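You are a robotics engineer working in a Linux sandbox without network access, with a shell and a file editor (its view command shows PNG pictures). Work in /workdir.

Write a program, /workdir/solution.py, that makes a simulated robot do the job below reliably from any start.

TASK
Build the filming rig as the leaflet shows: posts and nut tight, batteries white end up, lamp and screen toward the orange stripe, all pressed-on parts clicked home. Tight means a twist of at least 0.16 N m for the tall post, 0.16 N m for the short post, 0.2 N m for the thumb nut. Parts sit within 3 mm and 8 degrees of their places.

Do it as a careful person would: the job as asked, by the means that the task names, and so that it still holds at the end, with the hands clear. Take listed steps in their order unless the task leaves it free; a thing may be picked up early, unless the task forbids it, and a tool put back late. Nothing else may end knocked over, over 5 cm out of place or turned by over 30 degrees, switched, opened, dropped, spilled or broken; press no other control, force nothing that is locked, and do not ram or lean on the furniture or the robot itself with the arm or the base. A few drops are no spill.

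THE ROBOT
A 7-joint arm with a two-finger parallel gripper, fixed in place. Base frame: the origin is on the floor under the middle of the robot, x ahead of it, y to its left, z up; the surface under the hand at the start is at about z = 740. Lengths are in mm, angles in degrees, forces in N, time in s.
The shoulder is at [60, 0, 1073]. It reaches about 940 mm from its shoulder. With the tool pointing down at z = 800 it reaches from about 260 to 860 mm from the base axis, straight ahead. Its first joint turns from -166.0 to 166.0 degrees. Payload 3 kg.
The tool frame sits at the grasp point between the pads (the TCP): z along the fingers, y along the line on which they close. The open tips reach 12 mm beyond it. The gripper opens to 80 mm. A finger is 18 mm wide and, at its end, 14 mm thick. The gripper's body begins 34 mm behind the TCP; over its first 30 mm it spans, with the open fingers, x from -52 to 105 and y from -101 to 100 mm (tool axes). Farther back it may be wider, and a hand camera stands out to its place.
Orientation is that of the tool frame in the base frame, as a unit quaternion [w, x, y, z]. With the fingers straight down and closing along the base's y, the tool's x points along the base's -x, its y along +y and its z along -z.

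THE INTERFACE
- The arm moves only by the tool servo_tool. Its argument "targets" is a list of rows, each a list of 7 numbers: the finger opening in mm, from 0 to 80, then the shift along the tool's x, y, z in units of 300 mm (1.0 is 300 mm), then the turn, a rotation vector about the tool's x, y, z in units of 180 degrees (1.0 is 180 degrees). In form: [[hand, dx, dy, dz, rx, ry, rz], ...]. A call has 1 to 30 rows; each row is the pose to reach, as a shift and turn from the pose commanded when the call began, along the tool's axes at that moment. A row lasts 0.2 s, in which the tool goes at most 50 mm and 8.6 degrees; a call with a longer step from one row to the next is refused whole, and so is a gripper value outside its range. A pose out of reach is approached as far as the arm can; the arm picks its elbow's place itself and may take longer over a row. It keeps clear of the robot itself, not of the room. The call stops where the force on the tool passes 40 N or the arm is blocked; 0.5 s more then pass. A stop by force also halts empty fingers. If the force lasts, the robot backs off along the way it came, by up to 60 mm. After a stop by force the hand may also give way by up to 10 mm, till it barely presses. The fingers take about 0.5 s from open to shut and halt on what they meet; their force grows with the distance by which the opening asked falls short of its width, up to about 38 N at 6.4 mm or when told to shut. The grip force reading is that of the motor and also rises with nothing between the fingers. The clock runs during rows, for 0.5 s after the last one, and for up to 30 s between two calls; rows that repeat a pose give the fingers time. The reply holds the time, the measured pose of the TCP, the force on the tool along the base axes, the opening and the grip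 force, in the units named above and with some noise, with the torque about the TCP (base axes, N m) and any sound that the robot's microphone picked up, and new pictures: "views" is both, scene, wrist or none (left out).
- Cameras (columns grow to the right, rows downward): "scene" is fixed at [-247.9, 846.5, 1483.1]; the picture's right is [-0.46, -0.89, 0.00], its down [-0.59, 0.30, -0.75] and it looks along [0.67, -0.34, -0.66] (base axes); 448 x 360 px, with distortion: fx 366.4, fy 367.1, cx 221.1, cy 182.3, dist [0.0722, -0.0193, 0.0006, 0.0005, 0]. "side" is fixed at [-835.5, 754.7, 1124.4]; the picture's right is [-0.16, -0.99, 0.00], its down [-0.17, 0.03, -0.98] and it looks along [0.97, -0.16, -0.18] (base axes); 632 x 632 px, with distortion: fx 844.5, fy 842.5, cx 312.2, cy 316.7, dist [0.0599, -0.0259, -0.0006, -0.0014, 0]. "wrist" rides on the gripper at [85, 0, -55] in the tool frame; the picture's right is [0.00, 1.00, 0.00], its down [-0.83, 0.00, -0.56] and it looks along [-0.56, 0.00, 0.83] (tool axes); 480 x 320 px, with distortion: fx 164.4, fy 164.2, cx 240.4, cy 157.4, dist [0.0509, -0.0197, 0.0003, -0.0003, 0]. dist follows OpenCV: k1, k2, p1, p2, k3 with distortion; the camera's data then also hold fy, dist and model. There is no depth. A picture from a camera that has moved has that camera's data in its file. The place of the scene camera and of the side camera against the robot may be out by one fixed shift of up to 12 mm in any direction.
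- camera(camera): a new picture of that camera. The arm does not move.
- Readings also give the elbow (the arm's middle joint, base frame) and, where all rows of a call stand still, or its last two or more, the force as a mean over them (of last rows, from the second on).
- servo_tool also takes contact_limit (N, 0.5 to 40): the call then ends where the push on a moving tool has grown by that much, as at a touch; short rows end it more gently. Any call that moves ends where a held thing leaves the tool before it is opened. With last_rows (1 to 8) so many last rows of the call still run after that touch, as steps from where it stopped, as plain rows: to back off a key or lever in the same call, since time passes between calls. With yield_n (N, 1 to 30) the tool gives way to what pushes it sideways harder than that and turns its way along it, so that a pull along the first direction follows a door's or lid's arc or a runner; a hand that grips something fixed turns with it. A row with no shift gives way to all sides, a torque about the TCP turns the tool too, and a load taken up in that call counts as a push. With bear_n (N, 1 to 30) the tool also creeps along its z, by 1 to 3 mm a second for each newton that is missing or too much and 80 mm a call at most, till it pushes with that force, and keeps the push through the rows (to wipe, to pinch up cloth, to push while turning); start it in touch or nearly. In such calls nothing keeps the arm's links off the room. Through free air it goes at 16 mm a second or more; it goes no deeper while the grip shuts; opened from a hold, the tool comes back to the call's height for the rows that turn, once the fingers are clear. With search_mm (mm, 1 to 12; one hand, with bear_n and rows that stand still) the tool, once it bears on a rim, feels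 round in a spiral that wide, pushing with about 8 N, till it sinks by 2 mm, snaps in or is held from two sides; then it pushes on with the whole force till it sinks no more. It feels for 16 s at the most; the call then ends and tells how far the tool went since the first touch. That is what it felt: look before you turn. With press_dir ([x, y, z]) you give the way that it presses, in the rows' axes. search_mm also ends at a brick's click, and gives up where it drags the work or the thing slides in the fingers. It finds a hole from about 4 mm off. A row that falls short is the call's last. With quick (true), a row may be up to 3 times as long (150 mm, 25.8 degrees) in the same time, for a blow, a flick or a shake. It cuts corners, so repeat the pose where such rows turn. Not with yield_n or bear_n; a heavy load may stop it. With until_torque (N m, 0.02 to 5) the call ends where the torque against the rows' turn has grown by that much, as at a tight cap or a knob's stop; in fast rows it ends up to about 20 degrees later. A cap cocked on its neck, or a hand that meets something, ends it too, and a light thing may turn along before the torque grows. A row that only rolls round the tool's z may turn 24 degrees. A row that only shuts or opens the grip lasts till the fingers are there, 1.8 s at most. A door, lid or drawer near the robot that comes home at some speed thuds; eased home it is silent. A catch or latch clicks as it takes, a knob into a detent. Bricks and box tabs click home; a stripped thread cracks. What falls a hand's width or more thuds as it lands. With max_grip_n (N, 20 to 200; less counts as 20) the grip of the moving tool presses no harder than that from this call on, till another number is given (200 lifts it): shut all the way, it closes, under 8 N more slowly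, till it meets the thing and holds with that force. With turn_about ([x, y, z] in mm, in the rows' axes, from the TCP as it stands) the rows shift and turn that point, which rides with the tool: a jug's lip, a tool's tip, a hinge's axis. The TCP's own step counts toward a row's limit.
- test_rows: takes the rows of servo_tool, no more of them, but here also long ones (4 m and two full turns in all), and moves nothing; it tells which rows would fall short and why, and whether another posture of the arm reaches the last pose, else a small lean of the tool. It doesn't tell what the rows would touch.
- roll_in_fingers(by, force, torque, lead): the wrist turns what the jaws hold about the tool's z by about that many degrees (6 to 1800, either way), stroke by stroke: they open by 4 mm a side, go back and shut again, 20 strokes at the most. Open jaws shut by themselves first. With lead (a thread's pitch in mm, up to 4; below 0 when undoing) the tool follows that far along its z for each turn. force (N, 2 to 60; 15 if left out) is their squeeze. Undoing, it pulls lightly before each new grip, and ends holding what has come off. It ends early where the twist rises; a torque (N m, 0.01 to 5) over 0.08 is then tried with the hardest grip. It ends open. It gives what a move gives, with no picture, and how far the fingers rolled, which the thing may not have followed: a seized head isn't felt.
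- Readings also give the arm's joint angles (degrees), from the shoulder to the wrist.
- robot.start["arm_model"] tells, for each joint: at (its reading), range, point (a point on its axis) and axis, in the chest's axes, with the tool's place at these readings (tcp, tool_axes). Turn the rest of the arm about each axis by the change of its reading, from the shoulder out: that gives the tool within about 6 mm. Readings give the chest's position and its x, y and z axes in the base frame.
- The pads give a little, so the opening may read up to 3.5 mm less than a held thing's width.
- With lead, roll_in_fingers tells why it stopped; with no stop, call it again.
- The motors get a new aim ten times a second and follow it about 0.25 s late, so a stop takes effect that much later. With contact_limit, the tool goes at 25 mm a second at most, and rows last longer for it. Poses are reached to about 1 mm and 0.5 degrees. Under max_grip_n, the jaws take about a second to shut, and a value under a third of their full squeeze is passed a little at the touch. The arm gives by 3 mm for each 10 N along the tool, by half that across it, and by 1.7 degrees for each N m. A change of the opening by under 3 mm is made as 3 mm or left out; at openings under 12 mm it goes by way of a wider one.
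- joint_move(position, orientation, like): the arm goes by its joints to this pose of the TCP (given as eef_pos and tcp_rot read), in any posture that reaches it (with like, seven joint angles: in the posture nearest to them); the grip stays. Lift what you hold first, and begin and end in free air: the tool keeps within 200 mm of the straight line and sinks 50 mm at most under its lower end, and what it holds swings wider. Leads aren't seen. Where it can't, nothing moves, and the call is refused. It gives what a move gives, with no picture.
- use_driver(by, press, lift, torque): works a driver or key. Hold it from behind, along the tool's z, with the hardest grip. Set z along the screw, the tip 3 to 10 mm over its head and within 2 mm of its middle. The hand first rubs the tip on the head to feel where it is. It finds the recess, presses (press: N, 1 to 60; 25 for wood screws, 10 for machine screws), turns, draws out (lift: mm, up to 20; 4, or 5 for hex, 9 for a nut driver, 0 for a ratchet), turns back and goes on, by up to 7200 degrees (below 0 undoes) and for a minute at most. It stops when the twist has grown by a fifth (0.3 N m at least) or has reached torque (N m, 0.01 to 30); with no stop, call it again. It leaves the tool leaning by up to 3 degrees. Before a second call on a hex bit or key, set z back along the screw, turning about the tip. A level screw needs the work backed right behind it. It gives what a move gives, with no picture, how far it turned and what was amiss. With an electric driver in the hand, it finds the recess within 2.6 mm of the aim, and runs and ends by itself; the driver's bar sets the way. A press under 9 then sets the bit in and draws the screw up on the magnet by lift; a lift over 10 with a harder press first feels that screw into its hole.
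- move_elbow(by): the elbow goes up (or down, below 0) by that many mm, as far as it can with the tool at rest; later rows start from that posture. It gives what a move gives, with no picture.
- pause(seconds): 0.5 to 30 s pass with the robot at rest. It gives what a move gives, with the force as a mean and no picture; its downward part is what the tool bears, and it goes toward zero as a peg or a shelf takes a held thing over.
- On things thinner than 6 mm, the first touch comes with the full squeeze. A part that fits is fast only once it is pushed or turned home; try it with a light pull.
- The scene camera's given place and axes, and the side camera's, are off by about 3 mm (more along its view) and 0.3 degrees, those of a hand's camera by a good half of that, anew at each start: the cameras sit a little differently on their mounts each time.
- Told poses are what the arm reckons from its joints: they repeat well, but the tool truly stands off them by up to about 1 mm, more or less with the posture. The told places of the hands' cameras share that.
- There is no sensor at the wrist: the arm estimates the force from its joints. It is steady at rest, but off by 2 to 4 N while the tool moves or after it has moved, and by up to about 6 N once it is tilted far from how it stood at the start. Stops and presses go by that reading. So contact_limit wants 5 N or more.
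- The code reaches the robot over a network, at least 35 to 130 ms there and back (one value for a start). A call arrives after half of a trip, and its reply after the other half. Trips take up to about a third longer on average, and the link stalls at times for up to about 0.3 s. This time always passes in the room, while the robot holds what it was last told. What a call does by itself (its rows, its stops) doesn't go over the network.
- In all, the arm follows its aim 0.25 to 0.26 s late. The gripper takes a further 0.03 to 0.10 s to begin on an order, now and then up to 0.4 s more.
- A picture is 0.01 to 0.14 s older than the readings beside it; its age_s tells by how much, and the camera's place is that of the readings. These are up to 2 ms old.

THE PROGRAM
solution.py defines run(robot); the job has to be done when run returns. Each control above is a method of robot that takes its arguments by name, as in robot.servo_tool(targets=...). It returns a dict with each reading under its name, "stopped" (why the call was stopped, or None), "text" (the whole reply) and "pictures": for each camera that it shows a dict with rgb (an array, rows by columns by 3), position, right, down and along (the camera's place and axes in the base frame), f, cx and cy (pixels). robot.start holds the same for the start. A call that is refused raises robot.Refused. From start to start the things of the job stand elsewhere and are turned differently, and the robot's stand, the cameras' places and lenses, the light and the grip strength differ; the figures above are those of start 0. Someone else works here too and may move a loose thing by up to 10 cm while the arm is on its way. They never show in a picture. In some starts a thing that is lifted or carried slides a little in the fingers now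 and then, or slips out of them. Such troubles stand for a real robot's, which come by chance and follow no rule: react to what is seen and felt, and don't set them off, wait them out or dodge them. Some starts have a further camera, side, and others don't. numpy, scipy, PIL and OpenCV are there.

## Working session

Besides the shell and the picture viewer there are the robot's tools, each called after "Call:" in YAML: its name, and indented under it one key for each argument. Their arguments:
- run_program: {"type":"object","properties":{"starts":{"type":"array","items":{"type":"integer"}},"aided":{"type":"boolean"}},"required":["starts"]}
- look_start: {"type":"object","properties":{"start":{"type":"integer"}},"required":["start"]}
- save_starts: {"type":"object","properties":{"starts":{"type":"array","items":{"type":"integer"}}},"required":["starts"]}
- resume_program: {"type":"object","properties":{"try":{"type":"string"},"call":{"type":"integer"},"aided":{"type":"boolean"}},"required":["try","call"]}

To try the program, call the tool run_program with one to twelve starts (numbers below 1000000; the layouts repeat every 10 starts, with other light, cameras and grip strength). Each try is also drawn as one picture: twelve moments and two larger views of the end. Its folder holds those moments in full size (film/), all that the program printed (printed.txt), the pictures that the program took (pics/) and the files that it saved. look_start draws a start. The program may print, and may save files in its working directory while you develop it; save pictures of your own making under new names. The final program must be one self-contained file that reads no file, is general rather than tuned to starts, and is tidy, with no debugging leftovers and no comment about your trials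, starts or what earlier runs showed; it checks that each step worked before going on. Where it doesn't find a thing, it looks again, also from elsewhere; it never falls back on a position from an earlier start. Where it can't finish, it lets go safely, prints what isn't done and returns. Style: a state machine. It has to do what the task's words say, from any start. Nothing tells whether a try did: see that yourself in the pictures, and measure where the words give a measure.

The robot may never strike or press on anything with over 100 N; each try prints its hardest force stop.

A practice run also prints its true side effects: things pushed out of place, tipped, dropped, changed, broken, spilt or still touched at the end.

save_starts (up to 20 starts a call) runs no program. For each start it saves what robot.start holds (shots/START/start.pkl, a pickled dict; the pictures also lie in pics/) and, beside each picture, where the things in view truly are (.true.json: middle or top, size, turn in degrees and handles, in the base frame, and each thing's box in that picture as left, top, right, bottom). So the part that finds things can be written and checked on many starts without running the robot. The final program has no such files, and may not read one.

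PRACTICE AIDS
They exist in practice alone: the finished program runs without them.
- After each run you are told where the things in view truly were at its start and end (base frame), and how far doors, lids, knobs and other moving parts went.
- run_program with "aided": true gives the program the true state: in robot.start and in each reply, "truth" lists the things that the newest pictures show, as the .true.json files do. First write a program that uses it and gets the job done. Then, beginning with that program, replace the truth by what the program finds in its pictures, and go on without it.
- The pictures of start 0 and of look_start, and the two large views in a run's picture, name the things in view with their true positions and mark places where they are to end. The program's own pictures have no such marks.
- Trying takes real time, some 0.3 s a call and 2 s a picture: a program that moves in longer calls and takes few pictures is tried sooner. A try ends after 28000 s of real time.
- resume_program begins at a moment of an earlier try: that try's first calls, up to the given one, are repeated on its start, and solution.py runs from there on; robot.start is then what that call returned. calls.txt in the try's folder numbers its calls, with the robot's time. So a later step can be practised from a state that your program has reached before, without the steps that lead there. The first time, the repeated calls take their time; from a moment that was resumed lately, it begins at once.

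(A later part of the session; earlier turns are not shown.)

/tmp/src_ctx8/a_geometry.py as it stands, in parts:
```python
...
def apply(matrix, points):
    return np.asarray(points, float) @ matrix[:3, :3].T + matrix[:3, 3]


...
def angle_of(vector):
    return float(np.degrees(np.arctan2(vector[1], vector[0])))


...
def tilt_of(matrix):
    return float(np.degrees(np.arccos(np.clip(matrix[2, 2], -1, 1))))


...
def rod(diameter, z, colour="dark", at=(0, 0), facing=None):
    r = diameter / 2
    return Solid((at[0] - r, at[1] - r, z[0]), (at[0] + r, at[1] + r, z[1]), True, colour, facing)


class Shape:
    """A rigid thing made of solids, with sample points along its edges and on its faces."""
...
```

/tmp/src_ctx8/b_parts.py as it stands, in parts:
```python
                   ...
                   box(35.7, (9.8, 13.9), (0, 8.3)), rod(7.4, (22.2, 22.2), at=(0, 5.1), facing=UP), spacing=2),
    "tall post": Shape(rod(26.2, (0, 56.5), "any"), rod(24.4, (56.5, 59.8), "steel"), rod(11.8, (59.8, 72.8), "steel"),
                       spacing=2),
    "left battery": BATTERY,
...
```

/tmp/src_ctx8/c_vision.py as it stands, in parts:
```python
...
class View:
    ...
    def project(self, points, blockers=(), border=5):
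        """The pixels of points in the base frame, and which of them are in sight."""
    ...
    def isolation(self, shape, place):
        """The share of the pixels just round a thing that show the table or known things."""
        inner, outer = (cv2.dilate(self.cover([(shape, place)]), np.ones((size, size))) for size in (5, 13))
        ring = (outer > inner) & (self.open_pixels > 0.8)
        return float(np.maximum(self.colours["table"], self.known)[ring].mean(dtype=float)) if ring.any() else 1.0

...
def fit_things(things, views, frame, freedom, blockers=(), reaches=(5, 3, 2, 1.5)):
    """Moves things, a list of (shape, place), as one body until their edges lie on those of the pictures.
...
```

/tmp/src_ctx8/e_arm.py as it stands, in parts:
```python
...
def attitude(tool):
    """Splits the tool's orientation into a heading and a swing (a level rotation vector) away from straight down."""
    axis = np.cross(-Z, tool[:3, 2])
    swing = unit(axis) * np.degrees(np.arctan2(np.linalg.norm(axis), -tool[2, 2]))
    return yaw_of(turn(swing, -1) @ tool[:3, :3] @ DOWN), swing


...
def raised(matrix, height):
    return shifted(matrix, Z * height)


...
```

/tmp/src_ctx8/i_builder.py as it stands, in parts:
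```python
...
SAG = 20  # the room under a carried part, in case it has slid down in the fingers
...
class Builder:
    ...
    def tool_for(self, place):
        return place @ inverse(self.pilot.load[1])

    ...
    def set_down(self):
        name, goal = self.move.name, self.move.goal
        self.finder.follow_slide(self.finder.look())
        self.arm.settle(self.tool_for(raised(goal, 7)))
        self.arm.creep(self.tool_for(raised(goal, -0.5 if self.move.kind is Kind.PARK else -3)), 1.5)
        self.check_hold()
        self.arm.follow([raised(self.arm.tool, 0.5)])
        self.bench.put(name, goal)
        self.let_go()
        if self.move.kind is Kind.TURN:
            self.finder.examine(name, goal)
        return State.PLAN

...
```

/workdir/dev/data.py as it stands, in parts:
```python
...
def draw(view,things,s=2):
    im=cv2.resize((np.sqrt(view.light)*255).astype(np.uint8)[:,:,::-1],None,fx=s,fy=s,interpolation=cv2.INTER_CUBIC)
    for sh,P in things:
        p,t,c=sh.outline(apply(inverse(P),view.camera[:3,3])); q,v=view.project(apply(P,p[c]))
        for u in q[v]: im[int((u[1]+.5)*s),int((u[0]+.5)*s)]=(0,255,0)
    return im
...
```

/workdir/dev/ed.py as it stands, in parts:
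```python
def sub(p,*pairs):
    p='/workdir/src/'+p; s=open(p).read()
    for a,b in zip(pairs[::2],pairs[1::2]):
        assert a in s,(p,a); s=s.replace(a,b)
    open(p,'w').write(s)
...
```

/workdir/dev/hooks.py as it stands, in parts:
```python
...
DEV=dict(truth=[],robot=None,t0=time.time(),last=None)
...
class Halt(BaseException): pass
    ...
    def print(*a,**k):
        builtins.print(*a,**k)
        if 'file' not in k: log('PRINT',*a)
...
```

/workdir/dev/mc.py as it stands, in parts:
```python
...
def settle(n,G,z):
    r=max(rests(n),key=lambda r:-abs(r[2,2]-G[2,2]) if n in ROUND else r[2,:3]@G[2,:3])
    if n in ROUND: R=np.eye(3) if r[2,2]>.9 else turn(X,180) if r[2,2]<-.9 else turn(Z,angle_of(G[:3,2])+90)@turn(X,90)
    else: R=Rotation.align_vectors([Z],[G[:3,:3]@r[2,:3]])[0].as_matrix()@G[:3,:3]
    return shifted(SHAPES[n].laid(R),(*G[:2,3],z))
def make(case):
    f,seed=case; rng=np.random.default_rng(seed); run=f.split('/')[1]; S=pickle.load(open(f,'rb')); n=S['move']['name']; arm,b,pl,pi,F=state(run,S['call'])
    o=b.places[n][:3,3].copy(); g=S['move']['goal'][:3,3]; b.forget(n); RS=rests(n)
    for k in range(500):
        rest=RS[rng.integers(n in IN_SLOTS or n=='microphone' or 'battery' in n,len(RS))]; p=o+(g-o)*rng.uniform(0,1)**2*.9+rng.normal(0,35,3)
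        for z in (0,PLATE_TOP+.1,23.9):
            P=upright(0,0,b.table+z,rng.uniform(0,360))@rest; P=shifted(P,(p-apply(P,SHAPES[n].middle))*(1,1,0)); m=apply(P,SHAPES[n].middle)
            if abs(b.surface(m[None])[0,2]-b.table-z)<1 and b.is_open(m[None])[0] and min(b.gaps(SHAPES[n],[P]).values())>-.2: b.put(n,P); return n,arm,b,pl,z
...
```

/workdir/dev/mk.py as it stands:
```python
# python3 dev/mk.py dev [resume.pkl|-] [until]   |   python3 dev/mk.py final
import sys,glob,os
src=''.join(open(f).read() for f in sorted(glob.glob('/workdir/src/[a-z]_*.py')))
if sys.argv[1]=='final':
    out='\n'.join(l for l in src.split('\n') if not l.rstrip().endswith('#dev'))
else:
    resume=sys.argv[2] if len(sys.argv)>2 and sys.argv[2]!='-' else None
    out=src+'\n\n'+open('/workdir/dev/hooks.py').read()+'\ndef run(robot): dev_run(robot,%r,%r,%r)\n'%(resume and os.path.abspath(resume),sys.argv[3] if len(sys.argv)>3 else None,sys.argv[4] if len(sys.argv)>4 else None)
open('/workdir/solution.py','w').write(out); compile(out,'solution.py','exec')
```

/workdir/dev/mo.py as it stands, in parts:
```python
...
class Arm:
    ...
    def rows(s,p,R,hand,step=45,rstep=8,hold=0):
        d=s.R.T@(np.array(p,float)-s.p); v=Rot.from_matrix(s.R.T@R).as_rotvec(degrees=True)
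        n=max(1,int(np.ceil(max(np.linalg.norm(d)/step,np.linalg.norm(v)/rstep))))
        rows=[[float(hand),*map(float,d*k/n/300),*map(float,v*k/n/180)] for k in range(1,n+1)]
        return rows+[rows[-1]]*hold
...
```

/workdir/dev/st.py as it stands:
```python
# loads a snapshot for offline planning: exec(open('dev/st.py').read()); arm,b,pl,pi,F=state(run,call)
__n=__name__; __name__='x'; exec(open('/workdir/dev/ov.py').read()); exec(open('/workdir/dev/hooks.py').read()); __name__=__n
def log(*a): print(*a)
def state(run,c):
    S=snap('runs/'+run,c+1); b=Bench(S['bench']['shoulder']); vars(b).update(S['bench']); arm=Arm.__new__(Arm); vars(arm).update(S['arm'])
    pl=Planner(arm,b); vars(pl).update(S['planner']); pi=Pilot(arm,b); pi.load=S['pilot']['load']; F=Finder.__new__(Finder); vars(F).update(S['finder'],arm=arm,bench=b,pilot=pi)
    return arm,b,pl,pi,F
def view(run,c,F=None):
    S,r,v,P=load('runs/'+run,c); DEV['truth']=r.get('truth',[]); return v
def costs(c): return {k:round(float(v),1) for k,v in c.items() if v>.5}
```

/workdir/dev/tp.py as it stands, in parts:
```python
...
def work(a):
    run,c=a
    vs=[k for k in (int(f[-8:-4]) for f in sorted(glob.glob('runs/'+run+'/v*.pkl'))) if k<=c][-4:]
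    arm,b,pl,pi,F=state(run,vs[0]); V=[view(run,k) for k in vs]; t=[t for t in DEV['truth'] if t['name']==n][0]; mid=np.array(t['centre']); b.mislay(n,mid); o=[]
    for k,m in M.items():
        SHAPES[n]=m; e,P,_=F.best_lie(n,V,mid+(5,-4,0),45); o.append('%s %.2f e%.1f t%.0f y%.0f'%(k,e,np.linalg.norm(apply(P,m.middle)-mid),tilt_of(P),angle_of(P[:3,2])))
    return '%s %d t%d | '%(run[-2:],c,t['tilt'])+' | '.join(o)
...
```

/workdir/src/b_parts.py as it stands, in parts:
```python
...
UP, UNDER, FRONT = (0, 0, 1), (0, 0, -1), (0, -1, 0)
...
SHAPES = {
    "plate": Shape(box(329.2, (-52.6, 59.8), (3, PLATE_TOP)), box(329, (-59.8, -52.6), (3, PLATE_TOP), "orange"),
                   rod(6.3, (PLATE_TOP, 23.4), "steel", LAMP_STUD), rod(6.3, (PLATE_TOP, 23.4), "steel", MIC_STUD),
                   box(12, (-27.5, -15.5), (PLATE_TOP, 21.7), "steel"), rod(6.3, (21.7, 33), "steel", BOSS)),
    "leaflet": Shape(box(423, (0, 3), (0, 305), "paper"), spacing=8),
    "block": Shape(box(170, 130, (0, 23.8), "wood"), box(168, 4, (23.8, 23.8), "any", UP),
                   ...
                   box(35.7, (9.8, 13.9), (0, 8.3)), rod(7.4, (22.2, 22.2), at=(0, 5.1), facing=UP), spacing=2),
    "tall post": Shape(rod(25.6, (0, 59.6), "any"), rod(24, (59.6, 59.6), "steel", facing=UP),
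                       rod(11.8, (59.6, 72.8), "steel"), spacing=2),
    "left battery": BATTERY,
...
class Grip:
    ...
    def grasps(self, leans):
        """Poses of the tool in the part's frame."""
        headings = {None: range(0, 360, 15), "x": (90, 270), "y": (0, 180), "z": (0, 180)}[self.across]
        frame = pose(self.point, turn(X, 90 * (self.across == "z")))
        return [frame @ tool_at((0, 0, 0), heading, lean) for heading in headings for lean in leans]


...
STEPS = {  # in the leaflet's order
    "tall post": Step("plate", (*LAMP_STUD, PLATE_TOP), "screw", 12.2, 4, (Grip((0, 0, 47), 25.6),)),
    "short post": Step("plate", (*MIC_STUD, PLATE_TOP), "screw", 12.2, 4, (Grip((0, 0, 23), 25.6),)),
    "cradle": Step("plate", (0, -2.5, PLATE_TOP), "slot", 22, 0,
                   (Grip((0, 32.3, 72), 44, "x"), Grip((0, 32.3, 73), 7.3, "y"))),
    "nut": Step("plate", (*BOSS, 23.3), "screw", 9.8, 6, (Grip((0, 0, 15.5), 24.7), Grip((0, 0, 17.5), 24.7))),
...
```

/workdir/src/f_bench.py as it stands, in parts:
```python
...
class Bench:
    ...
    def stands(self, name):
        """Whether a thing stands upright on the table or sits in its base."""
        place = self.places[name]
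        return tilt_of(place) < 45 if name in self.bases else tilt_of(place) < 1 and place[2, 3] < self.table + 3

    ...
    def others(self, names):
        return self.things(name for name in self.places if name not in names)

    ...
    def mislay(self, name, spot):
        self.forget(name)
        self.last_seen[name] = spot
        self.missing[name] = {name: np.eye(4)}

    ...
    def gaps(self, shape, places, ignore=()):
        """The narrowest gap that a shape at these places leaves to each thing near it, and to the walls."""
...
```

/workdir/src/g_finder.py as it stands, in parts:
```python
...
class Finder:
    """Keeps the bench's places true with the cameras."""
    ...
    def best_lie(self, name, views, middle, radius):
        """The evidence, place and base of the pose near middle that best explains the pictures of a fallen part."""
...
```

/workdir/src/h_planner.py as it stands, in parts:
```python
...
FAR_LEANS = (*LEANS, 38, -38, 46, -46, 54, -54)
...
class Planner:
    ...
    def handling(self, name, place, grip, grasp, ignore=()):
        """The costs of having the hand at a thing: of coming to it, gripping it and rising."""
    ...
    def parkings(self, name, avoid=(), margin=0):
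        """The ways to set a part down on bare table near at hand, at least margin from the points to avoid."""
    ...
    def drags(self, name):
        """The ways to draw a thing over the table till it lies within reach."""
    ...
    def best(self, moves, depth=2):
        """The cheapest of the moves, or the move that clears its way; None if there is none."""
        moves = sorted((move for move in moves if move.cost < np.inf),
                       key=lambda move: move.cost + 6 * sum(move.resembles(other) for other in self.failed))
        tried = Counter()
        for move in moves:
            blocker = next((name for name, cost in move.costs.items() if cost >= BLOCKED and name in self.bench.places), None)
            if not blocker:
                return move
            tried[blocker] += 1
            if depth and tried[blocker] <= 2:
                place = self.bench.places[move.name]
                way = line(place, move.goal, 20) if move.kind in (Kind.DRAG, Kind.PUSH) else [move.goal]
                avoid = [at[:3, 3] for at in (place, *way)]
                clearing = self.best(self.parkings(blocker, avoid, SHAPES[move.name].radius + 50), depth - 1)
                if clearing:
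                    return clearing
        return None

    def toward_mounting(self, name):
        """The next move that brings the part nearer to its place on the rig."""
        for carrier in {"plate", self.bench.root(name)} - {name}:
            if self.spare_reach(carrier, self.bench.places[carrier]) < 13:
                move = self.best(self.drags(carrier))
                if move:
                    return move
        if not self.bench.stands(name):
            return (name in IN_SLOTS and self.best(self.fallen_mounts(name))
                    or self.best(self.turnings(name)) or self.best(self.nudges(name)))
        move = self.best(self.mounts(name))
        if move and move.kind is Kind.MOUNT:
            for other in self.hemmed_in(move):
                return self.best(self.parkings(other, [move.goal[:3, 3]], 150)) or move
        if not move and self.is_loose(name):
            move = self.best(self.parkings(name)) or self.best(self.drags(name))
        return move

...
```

```bash
cd /workdir; for i in $(seq 55); do pgrep -f dev/lies.py >/dev/null || break; sleep 10; done; cut -c1-1200 /tmp/lies1.txt; awk 'length>120{print FILENAME":"FNR": "length}' src/*.py | grep -c .
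```

```text
SEEK time 13.2
 true : tal29 tal30 lef32 tal33 lef33 tal33 tal34 lef35 tal36 tal37 tal37 tal37 tal39 tal40 sho42 sho43 tal44 nut46 lam46 sho50 sho51 nut52 nut52 tal54 tal56 cra56 nut57 cra58 lam58 tal61 tal61 cra61 lam62 cra62 lam65 lef68 lef68 hol71 hol71 hol72 hol73 lef75
 false: tal19 tal18 tal16 tal15 tal14 lef13 tal12 tal10 tal10
 wrong: tal37(043_98#124 e4 t78/99)
EXAMINE time 4.7
 true : tal21 tal22 tal22 tal22 tal22 tal22 tal23 tal23 tal23 tal24 tal25 tal25 tal26 tal26 tal26 tal27 tal27 tal28 tal30 lef31 tal31 sho31 tal31 sho33 tal33 sho34 tal34 lef34 tal34 tal34 tal35 sho35 lef35 tal35 sho35 tal35 sho37 tal37 tal38 sho39 lef40 tal41 nut42 nut42 tal44 lam45 nut46 nut46 tal46 lam46 lam47 lam49 lam49 cra50 lam51 tal53 lef54 cra54 tal56 cra57 hol57 cra57 hol58 lef60 tal60 hol64 hol67 lef72
 false: tal21(043_98#303) tal21(043_98#295) tal19 tal19 tal17 tal16 tal16 tal15 tal15 tal15 tal14 tal14 tal14 tal12 tal11 tal11 tal11 tal10 tal10 tal10
 wrong: tal22(043_91#120 e19 t90/90) tal36(043_92#96 e16 t90/90)
43
```

```bash
cd /workdir; export OMP_NUM_THREADS=1 OPENBLAS_NUM_THREADS=1; cat > dev/tp4.py <<'E'
exec(open('/workdir/dev/st.py').read())
n='tall post'; log=lambda *a:0; J=Finder.judge; rows=[]
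if os.environ.get('X'): exec(os.environ['X'])
for run,c in (('043_start91',120),('043_start92',96),('043_start90',146),('043_start90',111)):
    vs=[k for k in (int(f[-8:-4]) for f in sorted(glob.glob('runs/'+run+'/v*.pkl'))) if k<=c][-4:]
    arm,b,pl,pi,F=state(run,vs[0]); V=[view(run,k) for k in vs]; t=[t for t in DEV['truth'] if t['name']==n][0]; mid=np.array(t['centre']); b.mislay(n,mid); C=[]
    def judge(s,n,P,V,tip=0):
        e,Q=J(s,n,P,V,tip); f=fit_things([(SHAPES[n],Q)],V,Q,(0,)*6,b.others([]),(1.5,)); C.append((e*np.mean([v.isolation(SHAPES[n],Q) for v in V]),f.support,f.colour,np.mean([v.isolation(SHAPES[n],Q) for v in V]),np.linalg.norm(apply(Q,SHAPES[n].middle)-mid),tilt_of(Q),angle_of(Q[:3,2]))); return e,Q
    Finder.judge=judge; e,Q,_=F.best_lie(n,V,mid+(5,-4,0),45); print(run,c,t['tilt'])
    for r in sorted(C)[::-1][:4]: print('   %.2f s%.2f c%.2f i%.2f e%.1f t%.0f y%.0f'%r)
    ims=[]
    for v in V:
        u=v.project(mid[None])[0][0]; w=60; s=2; x,y=int(np.clip(u[0]-w,0,480-2*w)*s),int(np.clip(u[1]-w,0,320-2*w)*s); v.light=np.minimum(v.light,1)
        ims.append(draw(v,[(SHAPES[n],Q)],s)[y:y+int(2*w*s),x:x+int(2*w*s)])
    rows.append(np.hstack(ims))
cv2.imwrite('pics/a.png',np.vstack(rows))
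E
python3 dev/tp4.py
```

```text
043_start91 120 90
   0.23 s0.28 c1.00 i0.84 e18.8 t90 y-91
   0.20 s0.45 c0.45 i0.94 e0.8 t90 y-90
   0.19 s0.22 c1.00 i0.83 e6.7 t90 y89
   0.12 s0.43 c0.30 i0.91 e13.4 t90 y90
043_start92 96 90
   0.49 s0.55 c0.91 i0.95 e1.4 t90 y59
   0.37 s0.45 c1.00 i0.85 e16.0 t90 y57
   0.34 s0.39 c0.93 i0.92 e4.3 t90 y-123
   0.34 s0.38 c1.00 i0.90 e5.7 t105 y64
043_start90 146 90
   0.28 s0.45 c0.90 i0.69 e2.6 t90 y157
   0.24 s0.58 c0.60 i0.69 e1.2 t90 y-23
   0.23 s0.56 c0.59 i0.71 e2.1 t92 y-21
   0.17 s0.31 c0.80 i0.71 e7.8 t72 y165
043_start90 111 86
   0.22 s0.32 c0.89 i0.71 e5.2 t104 y163
   0.21 s0.41 c0.72 i0.71 e9.3 t90 y158
   0.17 s0.26 c0.98 i0.66 e17.8 t90 y-23
   0.16 s0.34 c0.65 i0.75 e5.8 t102 y-13
```

```bash
cd /workdir; export OMP_NUM_THREADS=1 OPENBLAS_NUM_THREADS=1; export X="SHAPES['tall post']=Shape(rod(25.6,(0,59.6),'steel'),rod(24,(59.6,59.6),'steel',facing=UP),rod(11.8,(59.6,72.8),'steel'),spacing=2)"
R="042_start80 042_start81 042_start82 042_start83 042_start84 042_start85 042_start86 042_start87 042_start89"
sed -i "s/('043_start90',111)):/('043_start90',111),('043_start93',75),('043_start93',248),('043_start98',78)):/; s/\[::-1\]\[:4\]/[::-1][:3]/" dev/tp4.py
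(python3 dev/det.py $R | grep -o "^[0-9]*\|\(tal\) [^ ]*" | tr '\n' ' ' > /tmp/d1.txt & python3 dev/tp4.py; wait); cat /tmp/d1.txt
```

```text
043_start91 120 90
   0.30 s0.45 c0.72 i0.94 e0.8 t90 y-90
   0.29 s0.44 c0.75 i0.91 e13.4 t90 y90
   0.21 s0.29 c0.87 i0.86 e16.1 t90 y-90
043_start92 96 90
   0.50 s0.64 c0.83 i0.95 e1.6 t90 y58
   0.34 s0.39 c0.91 i0.92 e4.3 t90 y-123
   0.32 s0.38 c0.95 i0.89 e11.6 t90 y61
043_start90 146 90
   0.28 s0.58 c0.69 i0.69 e1.2 t90 y-23
   0.21 s0.54 c0.61 i0.63 e14.3 t90 y155
   0.20 s0.46 c0.70 i0.62 e13.6 t90 y-24
043_start90 111 86
   0.22 s0.41 c0.75 i0.71 e9.3 t90 y158
   0.18 s0.32 c0.76 i0.71 e5.2 t104 y163
   0.18 s0.46 c0.60 i0.65 e14.9 t90 y156
043_start93 75 76
   0.34 s0.46 c0.87 i0.87 e13.3 t105 y147
   0.29 s0.43 c0.84 i0.80 e1.0 t76 y-33
   0.20 s0.32 c0.77 i0.78 e17.2 t90 y139
043_start93 248 76
   0.35 s0.46 c0.87 i0.87 e13.1 t105 y146
   0.28 s0.40 c0.85 i0.79 e0.8 t76 y-34
   0.21 s0.33 c0.80 i0.80 e18.1 t90 y157
043_start98 78 78
   0.35 s0.61 c0.74 i0.80 e2.3 t78 y-20
   0.33 s0.61 c0.69 i0.78 e14.0 t102 y160
   0.25 s0.38 c0.82 i0.80 e2.9 t79 y172
80 tal 32 81 tal 36 82 tal 20WRONG 83 tal 23 84 tal 23#8 85 tal 28 86 tal 34 87 tal 30 89 tal 32 
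```

```bash
cd /workdir; export OMP_NUM_THREADS=1 OPENBLAS_NUM_THREADS=1; python3 - <<'E'
exec(open('dev/ed.py').read())
sub('b_parts.py','''Shape(rod(25.6, (0, 59.6), "any"), rod(24, (59.6, 59.6), "steel", facing=UP),
                       rod(11.8, (59.6, 72.8), "steel"), spacing=2),''','''Shape(rod(26.2, (0, 56.5), "any"), rod(24.4, (56.5, 59.8), "steel"), rod(11.8, (59.8, 72.8), "steel"),
                       spacing=2),''')
sub('i_builder.py','self.arm.settle(self.tool_for(raised(goal, 7)))','self.arm.settle(self.tool_for(raised(goal, SAG - 4)))')
E
python3 dev/mc.py 14 5 "tall post" "short post" nut 2>&1 | cut -c1-220; python3 dev/mk.py dev - lamp "tall post,short post,nut"
```

```text
('040_start74/s0073', 2345) tall post up[0 0 1] z0 r877 {'tall post': 0} []
{'tall post': '13/14 3s', 'short post': '14/14 7s', 'nut': '14/14 5s'}
```

```bash
cd /workdir; export OMP_NUM_THREADS=1 OPENBLAS_NUM_THREADS=1; cat > /tmp/t.py <<'E'
__name__='x'; exec(open('/workdir/dev/mc.py').read())
n,arm,b,pl,z=make(('runs/040_start74/s0073_CARRY.pkl',2345)); P=b.places[n]; print(P[:3,3],{k:round(float(v)) for k,v in b.gaps(SHAPES[n],[P],[n]).items()})
g=STEPS[n].grips[0]
H=[(pl.handling(n,P,g,gr),np.linalg.norm(attitude(gr)[1])) for gr in g.grasps(FAR_LEANS)]
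for h,l in sorted([h for h in H if h[0]['reach']<np.inf],key=lambda h:(sum(v==np.inf for v in h[0].values()),h[0].total()))[:6]: print(round(l),costs(h))
print([ (m.kind.name,costs(m.costs)) for m in sorted(pl.parkings(n),key=lambda m:m.cost)[:3]])
E
python3 /tmp/t.py; grep -h "^#.* search" runs/04[0-3]*/log.txt | wc -l
```

```text
[421.77045041 799.34200611 739.94582309] {'wall': 263, 'leaflet': 25, 'lamp': 23}
38 {'lamp': 25.0, 'reach': 2.8, 'lean': 6.3}
38 {'lamp': 25.0, 'reach': 3.0, 'lean': 6.3}
38 {'lamp': 25.0, 'reach': 3.4, 'lean': 6.3}
38 {'lamp': 25.0, 'reach': 2.8, 'lean': 6.3, 'roll': 1.5}
38 {'lamp': 25.0, 'reach': 4.2, 'lean': 6.3}
38 {'lamp': 25.0, 'reach': 3.0, 'lean': 6.3, 'roll': 1.4}
[('PARK', {'lamp': 25.0, 'reach': 2.8, 'lean': 12.7}), ('PARK', {'lamp': 25.0, 'reach': 2.8, 'lean': 12.7}), ('PARK', {'lamp': 25.0, 'reach': 2.8, 'lean': 12.7})]
311
```

```bash
cd /workdir; export OMP_NUM_THREADS=1 OPENBLAS_NUM_THREADS=1; python3 - <<'E'
exec(open('dev/ed.py').read())
sub('h_planner.py','clearing = self.best(self.parkings(blocker, avoid, SHAPES[move.name].radius + 50), depth - 1)','clearing = self.aside(blocker, avoid, SHAPES[move.name].radius + 50, depth - 1)',
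'''    def toward_mounting(''','''    def aside(self, name, avoid=(), margin=0, depth=2):
        """The move that sets a loose part down elsewhere, or first draws it near enough for that."""
        move = self.best(self.parkings(name, avoid, margin), depth)
        return self.best(self.drags(name), depth) if not move and self.bench.stands(name) else move

    def toward_mounting(''','move = self.best(self.parkings(name)) or self.best(self.drags(name))','move = self.aside(name)')
E
cat >> /tmp/t.py <<'E'
print(work(('runs/040_start74/s0073_CARRY.pkl',2345)))
print([ (m.kind.name,costs(m.costs)) for m in sorted(pl.drags('lamp'),key=lambda m:m.cost)[:3]])
E
python3 /tmp/t.py | tail -2; python3 dev/mk.py dev - lamp "tall post,short post,nut"
```

```text
('tall post', 1, "('runs/040_start74/s0073_CARRY.pkl', 2345) tall post up[0 0 1] z0 r877['DR:lamp', 'PA', 'MO']", 4.701709032058716)
[('DRAG', {'itself': 2.4, 'reach': 2.6, 'lean': 3.7, 'way': 14.7}), ('DRAG', {'itself': 2.4, 'reach': 2.6, 'lean': 3.7, 'way': 14.7}), ('DRAG', {'itself': 2.4, 'reach': 2.6, 'lean': 3.7, 'way': 14.7})]
```

Call:
run_program:
  starts: [90,93,98,97,110,111,112,114,116]
  aided: true

```text
start 90: the program ran to its end; ended at 1665 s after 569 calls; force stops 0; side effects: none; picture: runs/045_start90/film.png
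truly, at the start (base frame, mm): rig plate middle [494.0, 590.0, 757.0], turned -41.0 degrees; phone cradle middle [188.0, 840.0, 788.0], turned -18.0 degrees; smartphone middle [778.0, 441.0, 781.0], turned -46.0 degrees; microphone middle [746.0, 340.0, 795.0], turned -46.0 degrees; lamp filter middle [744.0, 407.0, 790.0], turned -46.0 degrees; battery middle [670.0, 419.0, 770.0], turned -46.0 degrees; battery middle [704.0, 383.0, 770.0], turned -46.0 degrees; tall post middle [308.0, 758.0, 776.0], turned 128.0 degrees; short post middle [467.0, 385.0, 764.0], turned 115.0 degrees; thumb nut middle [343.0, 506.0, 749.0], turned 169.0 degrees; video lamp middle [348.0, 834.0, 777.0], turned -63.0 degrees; battery cover middle [249.0, 557.0, 749.0], turned -57.0 degrees; top clamp middle [423.0, 461.0, 751.0], turned -35.0 degrees; microphone holder middle [566.0, 308.0, 762.0], turned -35.0 degrees; windscreen middle [698.0, 268.0, 762.0], turned -76.0 degrees
truly, at the end (base frame, mm): rig plate middle [494.0, 589.0, 757.0], turned -41.0 degrees; phone cradle middle [493.0, 587.0, 799.0], turned -40.0 degrees; smartphone middle [778.0, 441.0, 781.0], turned -46.0 degrees; microphone middle [746.0, 340.0, 795.0], turned -46.0 degrees; lamp filter middle [744.0, 407.0, 790.0], turned -46.0 degrees; battery middle [670.0, 419.0, 770.0], turned -46.0 degrees; battery middle [704.0, 383.0, 770.0], turned -46.0 degrees; tall post middle [399.0, 685.0, 788.0], turned -53.0 degrees; short post middle [603.0, 508.0, 775.0], turned -170.0 degrees; thumb nut middle [480.0, 572.0, 772.0], turned -177.0 degrees; video lamp middle [165.0, 765.0, 777.0], turned -62.0 degrees; battery cover middle [249.0, 557.0, 749.0], turned -57.0 degrees; top clamp middle [328.0,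 435.0, 751.0], turned -44.0 degrees; microphone holder middle [566.0, 308.0, 762.0], turned -35.0 degrees; windscreen middle [698.0, 268.0, 762.0], turned -76.0 degrees; leaflet middle [645.0, 774.0, 873.0], turned -45.0 degrees
tall post, carry: dropped on purpose
short post, carry: dropped on purpose
nut, carry: dropped on purpose
halted

start 93: the program ran to its end; ended at 1250 s after 408 calls; force stops 0; side effects: none; picture: runs/045_start93/film.png
truly, at the start (base frame, mm): rig plate middle [511.0, 604.0, 757.0], turned -39.0 degrees; phone cradle middle [233.0, 826.0, 788.0], turned -95.0 degrees; smartphone middle [817.0, 451.0, 781.0], turned -53.0 degrees; microphone middle [773.0, 355.0, 795.0], turned -53.0 degrees; lamp filter middle [779.0, 422.0, 790.0], turned -53.0 degrees; battery middle [706.0, 443.0, 770.0], turned -53.0 degrees; battery middle [737.0, 403.0, 770.0], turned -53.0 degrees; tall post middle [291.0, 740.0, 776.0], turned 133.0 degrees; short post middle [510.0, 305.0, 764.0], turned 115.0 degrees; thumb nut middle [322.0, 546.0, 749.0], turned 145.0 degrees; video lamp middle [381.0, 827.0, 777.0], turned -19.0 degrees; battery cover middle [327.0, 615.0, 749.0], turned -52.0 degrees; top clamp middle [387.0, 520.0, 751.0], turned -34.0 degrees; microphone holder middle [540.0, 404.0, 762.0], turned -70.0 degrees; windscreen middle [613.0, 359.0, 762.0], turned -83.0 degrees
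truly, at the end (base frame, mm): rig plate middle [512.0, 604.0, 757.0], turned -39.0 degrees; phone cradle middle [510.0, 601.0, 799.0], turned -38.0 degrees; smartphone middle [817.0, 451.0, 781.0], turned -53.0 degrees; microphone middle [773.0, 355.0, 795.0], turned -53.0 degrees; lamp filter middle [779.0, 422.0, 790.0], turned -53.0 degrees; battery middle [706.0, 443.0, 770.0], turned -53.0 degrees; battery middle [737.0, 403.0, 770.0], turned -53.0 degrees; tall post middle [413.0, 696.0, 788.0], turned 39.0 degrees; short post middle [623.0, 527.0, 775.0], turned 61.0 degrees; thumb nut middle [498.0, 586.0, 772.0], turned -86.0 degrees; video lamp middle [381.0, 827.0, 777.0], turned -19.0 degrees; battery cover middle [327.0, 615.0, 749.0], turned -52.0 degrees; top clamp middle [387.0, 520.0, 751.0], turned -34.0 degrees; microphone holder middle [540.0, 404.0, 762.0], turned -70.0 degrees; windscreen middle [613.0, 359.0, 762.0], turned -83.0 degrees; leaflet middle [648.0, 796.0, 873.0], turned -46.0 degrees
tall post, carry: dropped on purpose
short post, carry: dropped on purpose
nut, carry: dropped on purpose
halted

start 98: the program ran to its end; ended at 1380 s after 481 calls; force stops 0; side effects: none; picture: runs/045_start98/film.png
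truly, at the start (base frame, mm): rig plate middle [507.0, 581.0, 757.0], turned -39.0 degrees; phone cradle middle [277.0, 845.0, 788.0], turned -39.0 degrees; smartphone middle [792.0, 447.0, 781.0], turned -43.0 degrees; microphone middle [765.0, 345.0, 795.0], turned -43.0 degrees; lamp filter middle [759.0, 412.0, 790.0], turned -43.0 degrees; battery middle [685.0, 420.0, 770.0], turned -43.0 degrees; battery middle [721.0, 386.0, 770.0], turned -43.0 degrees; tall post middle [340.0, 701.0, 776.0], turned 127.0 degrees; short post middle [472.0, 318.0, 764.0], turned 106.0 degrees; thumb nut middle [311.0, 541.0, 749.0], turned 99.0 degrees; video lamp middle [368.0, 794.0, 777.0], turned -49.0 degrees; battery cover middle [269.0, 594.0, 749.0], turned -56.0 degrees; top clamp middle [471.0, 445.0, 751.0], turned -64.0 degrees; microphone holder middle [592.0, 298.0, 762.0], turned -31.0 degrees; windscreen middle [652.0, 335.0, 762.0], turned -62.0 degrees
truly, at the end (base frame, mm): rig plate middle [506.0, 580.0, 757.0], turned -39.0 degrees; phone cradle middle [505.0, 578.0, 799.0], turned -39.0 degrees; smartphone middle [792.0, 447.0, 781.0], turned -43.0 degrees; microphone middle [765.0, 345.0, 795.0], turned -43.0 degrees; lamp filter middle [759.0, 412.0, 790.0], turned -43.0 degrees; battery middle [685.0, 420.0, 770.0], turned -43.0 degrees; battery middle [721.0, 386.0, 770.0], turned -43.0 degrees; tall post middle [408.0, 673.0, 788.0], turned -18.0 degrees; short post middle [617.0, 503.0, 775.0], turned 93.0 degrees; thumb nut middle [492.0, 563.0, 772.0], turned -54.0 degrees; video lamp middle [163.0, 572.0, 777.0], turned -42.0 degrees; battery cover middle [269.0, 594.0, 749.0], turned -56.0 degrees; top clamp middle [471.0, 445.0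, 751.0], turned -64.0 degrees; microphone holder middle [592.0, 298.0, 762.0], turned -31.0 degrees; windscreen middle [652.0, 335.0, 762.0], turned -62.0 degrees; leaflet middle [686.0, 770.0, 873.0], turned -46.0 degrees
tall post, carry: dropped on purpose
short post, carry: dropped on purpose
nut, carry: dropped on purpose
halted

start 97: the program ran to its end; ended at 1103 s after 367 calls; force stops 0; side effects: none; picture: runs/045_start97/film.png
truly, at the start (base frame, mm): rig plate middle [660.0, 150.0, 757.0], turned -90.0 degrees; phone cradle middle [604.0, 525.0, 788.0], turned -86.0 degrees; smartphone middle [804.0, -194.0, 781.0], turned -59.0 degrees; microphone middle [751.0, -285.0, 795.0], turned -59.0 degrees; lamp filter middle [763.0, -219.0, 790.0], turned -59.0 degrees; battery middle [694.0, -191.0, 770.0], turned -59.0 degrees; battery middle [720.0, -233.0, 770.0], turned -59.0 degrees; tall post middle [602.0, 363.0, 776.0], turned 99.0 degrees; short post middle [386.0, 18.0, 764.0], turned 84.0 degrees; thumb nut middle [475.0, 265.0, 749.0], turned 78.0 degrees; video lamp middle [675.0, 383.0, 777.0], turned -106.0 degrees; battery cover middle [497.0, 347.0, 749.0], turned -123.0 degrees; top clamp middle [542.0, 236.0, 751.0], turned -107.0 degrees; microphone holder middle [536.0, -109.0, 762.0], turned -85.0 degrees; windscreen middle [410.0, -151.0, 762.0], turned -70.0 degrees; parts block middle [763.0, -219.0, 752.0], turned -59.0 degrees
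truly, at the end (base frame, mm): rig plate middle [659.0, 152.0, 757.0], turned -90.0 degrees; phone cradle middle [657.0, 152.0, 799.0], turned -90.0 degrees; smartphone middle [804.0, -194.0, 781.0], turned -59.0 degrees; microphone middle [751.0, -285.0, 795.0], turned -59.0 degrees; lamp filter middle [763.0, -219.0, 790.0], turned -59.0 degrees; battery middle [694.0, -191.0, 770.0], turned -59.0 degrees; battery middle [720.0, -233.0, 770.0], turned -59.0 degrees; tall post middle [670.0, 287.0, 788.0], turned 99.0 degrees; short post middle [669.0, 17.0, 775.0], turned 85.0 degrees; thumb nut middle [637.0, 152.0, 772.0], turned -178.0 degrees; video lamp middle [728.0, 442.0, 777.0], turned -100.0 degrees; battery cover middle [497.0, 347.0, 749.0], turned -123.0 degrees; top clamp middle [542.0, 236.0, 751.0], turned -107.0 degrees; microphone holder middle [536.0, -109.0, 762.0], turned -85.0 degrees; windscreen middle [410.0, -151.0, 762.0], turned -70.0 degrees; leaflet middle [859.0, 162.0, 873.0], turned -92.0 degrees
tall post, carry: dropped on purpose
short post, carry: dropped on purpose
nut, carry: dropped on purpose
halted

start 110: the program ran to its end; ended at 1316 s after 473 calls; force stops 0; side effects: none; picture: runs/045_start110/film.png
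truly, at the start (base frame, mm): rig plate middle [494.0, 590.0, 757.0], turned -41.0 degrees; phone cradle middle [188.0, 840.0, 788.0], turned -18.0 degrees; smartphone middle [778.0, 441.0, 781.0], turned -46.0 degrees; microphone middle [746.0, 340.0, 795.0], turned -46.0 degrees; lamp filter middle [744.0, 407.0, 790.0], turned -46.0 degrees; battery middle [670.0, 419.0, 770.0], turned -46.0 degrees; battery middle [704.0, 383.0, 770.0], turned -46.0 degrees; tall post middle [308.0, 758.0, 776.0], turned 128.0 degrees; short post middle [467.0, 385.0, 764.0], turned 115.0 degrees; thumb nut middle [343.0, 506.0, 749.0], turned 169.0 degrees; video lamp middle [348.0, 834.0, 777.0], turned -63.0 degrees; battery cover middle [249.0, 557.0, 749.0], turned -57.0 degrees; top clamp middle [423.0, 461.0, 751.0], turned -35.0 degrees; microphone holder middle [566.0, 308.0, 762.0], turned -35.0 degrees; windscreen middle [698.0, 268.0, 762.0], turned -76.0 degrees
truly, at the end (base frame, mm): rig plate middle [493.0, 591.0, 757.0], turned -41.0 degrees; phone cradle middle [491.0, 589.0, 799.0], turned -40.0 degrees; smartphone middle [778.0, 441.0, 781.0], turned -46.0 degrees; microphone middle [746.0, 340.0, 795.0], turned -46.0 degrees; lamp filter middle [744.0, 407.0, 790.0], turned -46.0 degrees; battery middle [670.0, 419.0, 770.0], turned -46.0 degrees; battery middle [704.0, 383.0, 770.0], turned -46.0 degrees; tall post middle [398.0, 687.0, 788.0], turned 19.0 degrees; short post middle [601.0, 509.0, 775.0], turned 19.0 degrees; thumb nut middle [478.0, 574.0, 772.0], turned -49.0 degrees; video lamp middle [348.0, 834.0, 777.0], turned -63.0 degrees; battery cover middle [249.0, 557.0, 749.0], turned -57.0 degrees; top clamp middle [423.0, 461.0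, 751.0], turned -35.0 degrees; microphone holder middle [566.0, 308.0, 762.0], turned -35.0 degrees; windscreen middle [698.0, 268.0, 762.0], turned -76.0 degrees; leaflet middle [645.0, 774.0, 873.0], turned -45.0 degrees
tall post, carry: dropped on purpose
short post, carry: dropped on purpose
nut, carry: dropped on purpose
halted

start 111: the program ran to its end; ended at 1318 s after 449 calls; force stops 0; side effects: none; picture: runs/045_start111/film.png
truly, at the start (base frame, mm): rig plate middle [515.0, 620.0, 757.0], turned -61.0 degrees; phone cradle middle [151.0, 801.0, 788.0], turned -86.0 degrees; smartphone middle [813.0, 439.0, 781.0], turned -51.0 degrees; microphone middle [772.0, 342.0, 795.0], turned -51.0 degrees; lamp filter middle [775.0, 409.0, 790.0], turned -51.0 degrees; battery middle [703.0, 427.0, 770.0], turned -51.0 degrees; battery middle [734.0, 388.0, 770.0], turned -51.0 degrees; tall post middle [252.0, 750.0, 776.0], turned 121.0 degrees; short post middle [422.0, 368.0, 764.0], turned 156.0 degrees; thumb nut middle [331.0, 487.0, 749.0], turned 156.0 degrees; video lamp middle [378.0, 834.0, 777.0], turned -52.0 degrees; battery cover middle [201.0, 653.0, 749.0], turned -44.0 degrees; top clamp middle [431.0, 498.0, 751.0], turned -63.0 degrees; microphone holder middle [605.0, 401.0, 762.0], turned -29.0 degrees; windscreen middle [710.0, 293.0, 762.0], turned -10.0 degrees
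truly, at the end (base frame, mm): rig plate middle [505.0, 586.0, 757.0], turned -51.0 degrees; phone cradle middle [503.0, 584.0, 799.0], turned -50.0 degrees; smartphone middle [813.0, 439.0, 781.0], turned -51.0 degrees; microphone middle [772.0, 342.0, 795.0], turned -51.0 degrees; lamp filter middle [775.0, 409.0, 790.0], turned -51.0 degrees; battery middle [703.0, 427.0, 770.0], turned -51.0 degrees; battery middle [734.0, 388.0, 770.0], turned -51.0 degrees; tall post middle [427.0, 697.0, 788.0], turned 164.0 degrees; short post middle [598.0, 488.0, 775.0], turned -6.0 degrees; thumb nut middle [488.0, 572.0, 772.0], turned -43.0 degrees; video lamp middle [378.0, 834.0, 777.0], turned -52.0 degrees; battery cover middle [201.0, 653.0, 749.0], turned -44.0 degrees; top clamp middle [431.0, 498.0, 751.0], turned -63.0 degrees; microphone holder middle [605.0, 401.0, 762.0], turned -29.0 degrees; windscreen middle [710.0, 293.0, 762.0], turned -10.0 degrees; leaflet middle [645.0, 794.0, 873.0], turned -45.0 degrees
tall post, carry: dropped on purpose
short post, carry: dropped on purpose
nut, carry: dropped on purpose
halted

start 112: the program ran to its end; ended at 1124 s after 354 calls; force stops 0; side effects: none; picture: runs/045_start112/film.png
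truly, at the start (base frame, mm): rig plate middle [473.0, 589.0, 757.0], turned -43.0 degrees; phone cradle middle [172.0, 745.0, 788.0], turned -71.0 degrees; smartphone middle [743.0, 474.0, 781.0], turned -42.0 degrees; microphone middle [717.0, 372.0, 795.0], turned -42.0 degrees; lamp filter middle [710.0, 438.0, 790.0], turned -42.0 degrees; battery middle [636.0, 446.0, 770.0], turned -42.0 degrees; battery middle [673.0, 412.0, 770.0], turned -42.0 degrees; tall post middle [452.0, 772.0, 776.0], turned 120.0 degrees; short post middle [563.0, 322.0, 764.0], turned 105.0 degrees; thumb nut middle [323.0, 544.0, 749.0], turned 131.0 degrees; video lamp middle [353.0, 820.0, 777.0], turned -59.0 degrees; battery cover middle [278.0, 792.0, 749.0], turned -25.0 degrees; top clamp middle [412.0, 458.0, 751.0], turned -47.0 degrees; microphone holder middle [632.0, 339.0, 762.0], turned -32.0 degrees; windscreen middle [668.0, 204.0, 762.0], turned -49.0 degrees
truly, at the end (base frame, mm): rig plate middle [472.0, 589.0, 757.0], turned -43.0 degrees; phone cradle middle [470.0, 587.0, 799.0], turned -43.0 degrees; smartphone middle [743.0, 474.0, 781.0], turned -42.0 degrees; microphone middle [717.0, 372.0, 795.0], turned -42.0 degrees; lamp filter middle [710.0, 438.0, 790.0], turned -42.0 degrees; battery middle [636.0, 446.0, 770.0], turned -42.0 degrees; battery middle [673.0, 412.0, 770.0], turned -42.0 degrees; tall post middle [380.0, 688.0, 788.0], turned 16.0 degrees; short post middle [578.0, 504.0, 775.0], turned 137.0 degrees; thumb nut middle [457.0, 573.0, 772.0], turned -107.0 degrees; video lamp middle [353.0, 820.0, 777.0], turned -59.0 degrees; battery cover middle [278.0, 792.0, 749.0], turned -25.0 degrees; top clamp middle [412.0, 458.0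, 751.0], turned -47.0 degrees; microphone holder middle [632.0, 339.0, 762.0], turned -32.0 degrees; windscreen middle [668.0, 204.0, 762.0], turned -49.0 degrees; leaflet middle [687.0, 735.0, 873.0], turned -42.0 degrees
tall post, carry: dropped on purpose
short post, carry: dropped on purpose
nut, carry: dropped on purpose
halted

start 114: the program ran to its end; ended at 1594 s after 580 calls; force stops 0; side effects: none; picture: runs/045_start114/film.png
truly, at the start (base frame, mm): rig plate middle [530.0, 577.0, 757.0], turned -40.0 degrees; phone cradle middle [183.0, 769.0, 788.0], turned -78.0 degrees; smartphone middle [788.0, 418.0, 781.0], turned -56.0 degrees; microphone middle [739.0, 324.0, 795.0], turned -56.0 degrees; lamp filter middle [748.0, 391.0, 790.0], turned -56.0 degrees; battery middle [677.0, 415.0, 770.0], turned -56.0 degrees; battery middle [705.0, 374.0, 770.0], turned -56.0 degrees; tall post middle [426.0, 786.0, 776.0], turned 131.0 degrees; short post middle [477.0, 420.0, 764.0], turned 170.0 degrees; thumb nut middle [332.0, 511.0, 749.0], turned 136.0 degrees; video lamp middle [353.0, 835.0, 777.0], turned -21.0 degrees; battery cover middle [353.0, 725.0, 749.0], turned -39.0 degrees; top clamp middle [431.0, 455.0, 751.0], turned -77.0 degrees; microphone holder middle [482.0, 351.0, 762.0], turned -61.0 degrees; windscreen middle [572.0, 229.0, 762.0], turned -36.0 degrees
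truly, at the end (base frame, mm): rig plate middle [528.0, 578.0, 757.0], turned -40.0 degrees; phone cradle middle [527.0, 576.0, 799.0], turned -39.0 degrees; smartphone middle [788.0, 418.0, 781.0], turned -56.0 degrees; microphone middle [739.0, 324.0, 795.0], turned -56.0 degrees; lamp filter middle [748.0, 391.0, 790.0], turned -56.0 degrees; battery middle [677.0, 415.0, 770.0], turned -56.0 degrees; battery middle [705.0, 374.0, 770.0], turned -56.0 degrees; tall post middle [431.0, 672.0, 788.0], turned 51.0 degrees; short post middle [638.0, 499.0, 775.0], turned -158.0 degrees; thumb nut middle [514.0, 561.0, 772.0], turned -97.0 degrees; video lamp middle [353.0, 835.0, 777.0], turned -21.0 degrees; battery cover middle [251.0, 631.0, 749.0], turned -34.0 degrees; top clamp middle [431.0, 455.0, 751.0], turned -77.0 degrees; microphone holder middle [482.0, 351.0, 762.0], turned -61.0 degrees; windscreen middle [572.0, 229.0, 762.0], turned -36.0 degrees; leaflet middle [672.0, 776.0, 873.0], turned -48.0 degrees
tall post, carry: dropped on purpose
short post, carry: dropped on purpose
short post, grip: the fingers met something on their way to the short post
nut, carry: dropped on purpose
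halted

start 116: the program ran to its end; ended at 1608 s after 624 calls; force stops 0; side effects: none; picture: runs/045_start116/film.png
truly, at the start (base frame, mm): rig plate middle [527.0, 611.0, 757.0], turned -48.0 degrees; phone cradle middle [173.0, 778.0, 788.0], turned -81.0 degrees; smartphone middle [792.0, 434.0, 781.0], turned -33.0 degrees; microphone middle [783.0, 329.0, 795.0], turned -33.0 degrees; lamp filter middle [766.0, 394.0, 790.0], turned -33.0 degrees; battery middle [691.0, 389.0, 770.0], turned -33.0 degrees; battery middle [733.0, 362.0, 770.0], turned -33.0 degrees; tall post middle [263.0, 745.0, 776.0], turned 148.0 degrees; short post middle [606.0, 392.0, 764.0], turned 129.0 degrees; thumb nut middle [313.0, 488.0, 749.0], turned 102.0 degrees; video lamp middle [382.0, 790.0, 777.0], turned -47.0 degrees; battery cover middle [255.0, 552.0, 749.0], turned -43.0 degrees; top clamp middle [342.0, 580.0, 751.0], turned -53.0 degrees; microphone holder middle [581.0, 344.0, 762.0], turned -29.0 degrees; windscreen middle [658.0, 315.0, 762.0], turned -38.0 degrees
truly, at the end (base frame, mm): rig plate middle [531.0, 585.0, 757.0], turned -43.0 degrees; phone cradle middle [529.0, 583.0, 799.0], turned -42.0 degrees; smartphone middle [792.0, 434.0, 781.0], turned -33.0 degrees; microphone middle [783.0, 329.0, 795.0], turned -33.0 degrees; lamp filter middle [766.0, 394.0, 790.0], turned -33.0 degrees; battery middle [691.0, 389.0, 770.0], turned -33.0 degrees; battery middle [733.0, 362.0, 770.0], turned -33.0 degrees; tall post middle [438.0, 684.0, 788.0], turned 99.0 degrees; short post middle [637.0, 501.0, 775.0], turned -19.0 degrees; thumb nut middle [516.0, 569.0, 772.0], turned -58.0 degrees; video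 lamp middle [382.0, 790.0, 777.0], turned -47.0 degrees; battery cover middle [234.0, 582.0, 749.0], turned -62.0 degrees; top clamp middle [342.0, 580.0, 751.0], turned -53.0 degrees; microphone holder middle [581.0, 344.0, 762.0], turned -29.0 degrees; windscreen middle [658.0, 315.0, 762.0], turned -38.0 degrees; leaflet middle [659.0, 801.0, 873.0], turned -46.0 degrees
tall post, carry: dropped on purpose
short post, carry: dropped on purpose
short post, screw: there was nothing to screw down
nut, carry: dropped on purpose
nut, carry: the arm was stopped on its way: stopped in row 5: the held thing left the tool; the commanded pose is now the measured one
halted
```

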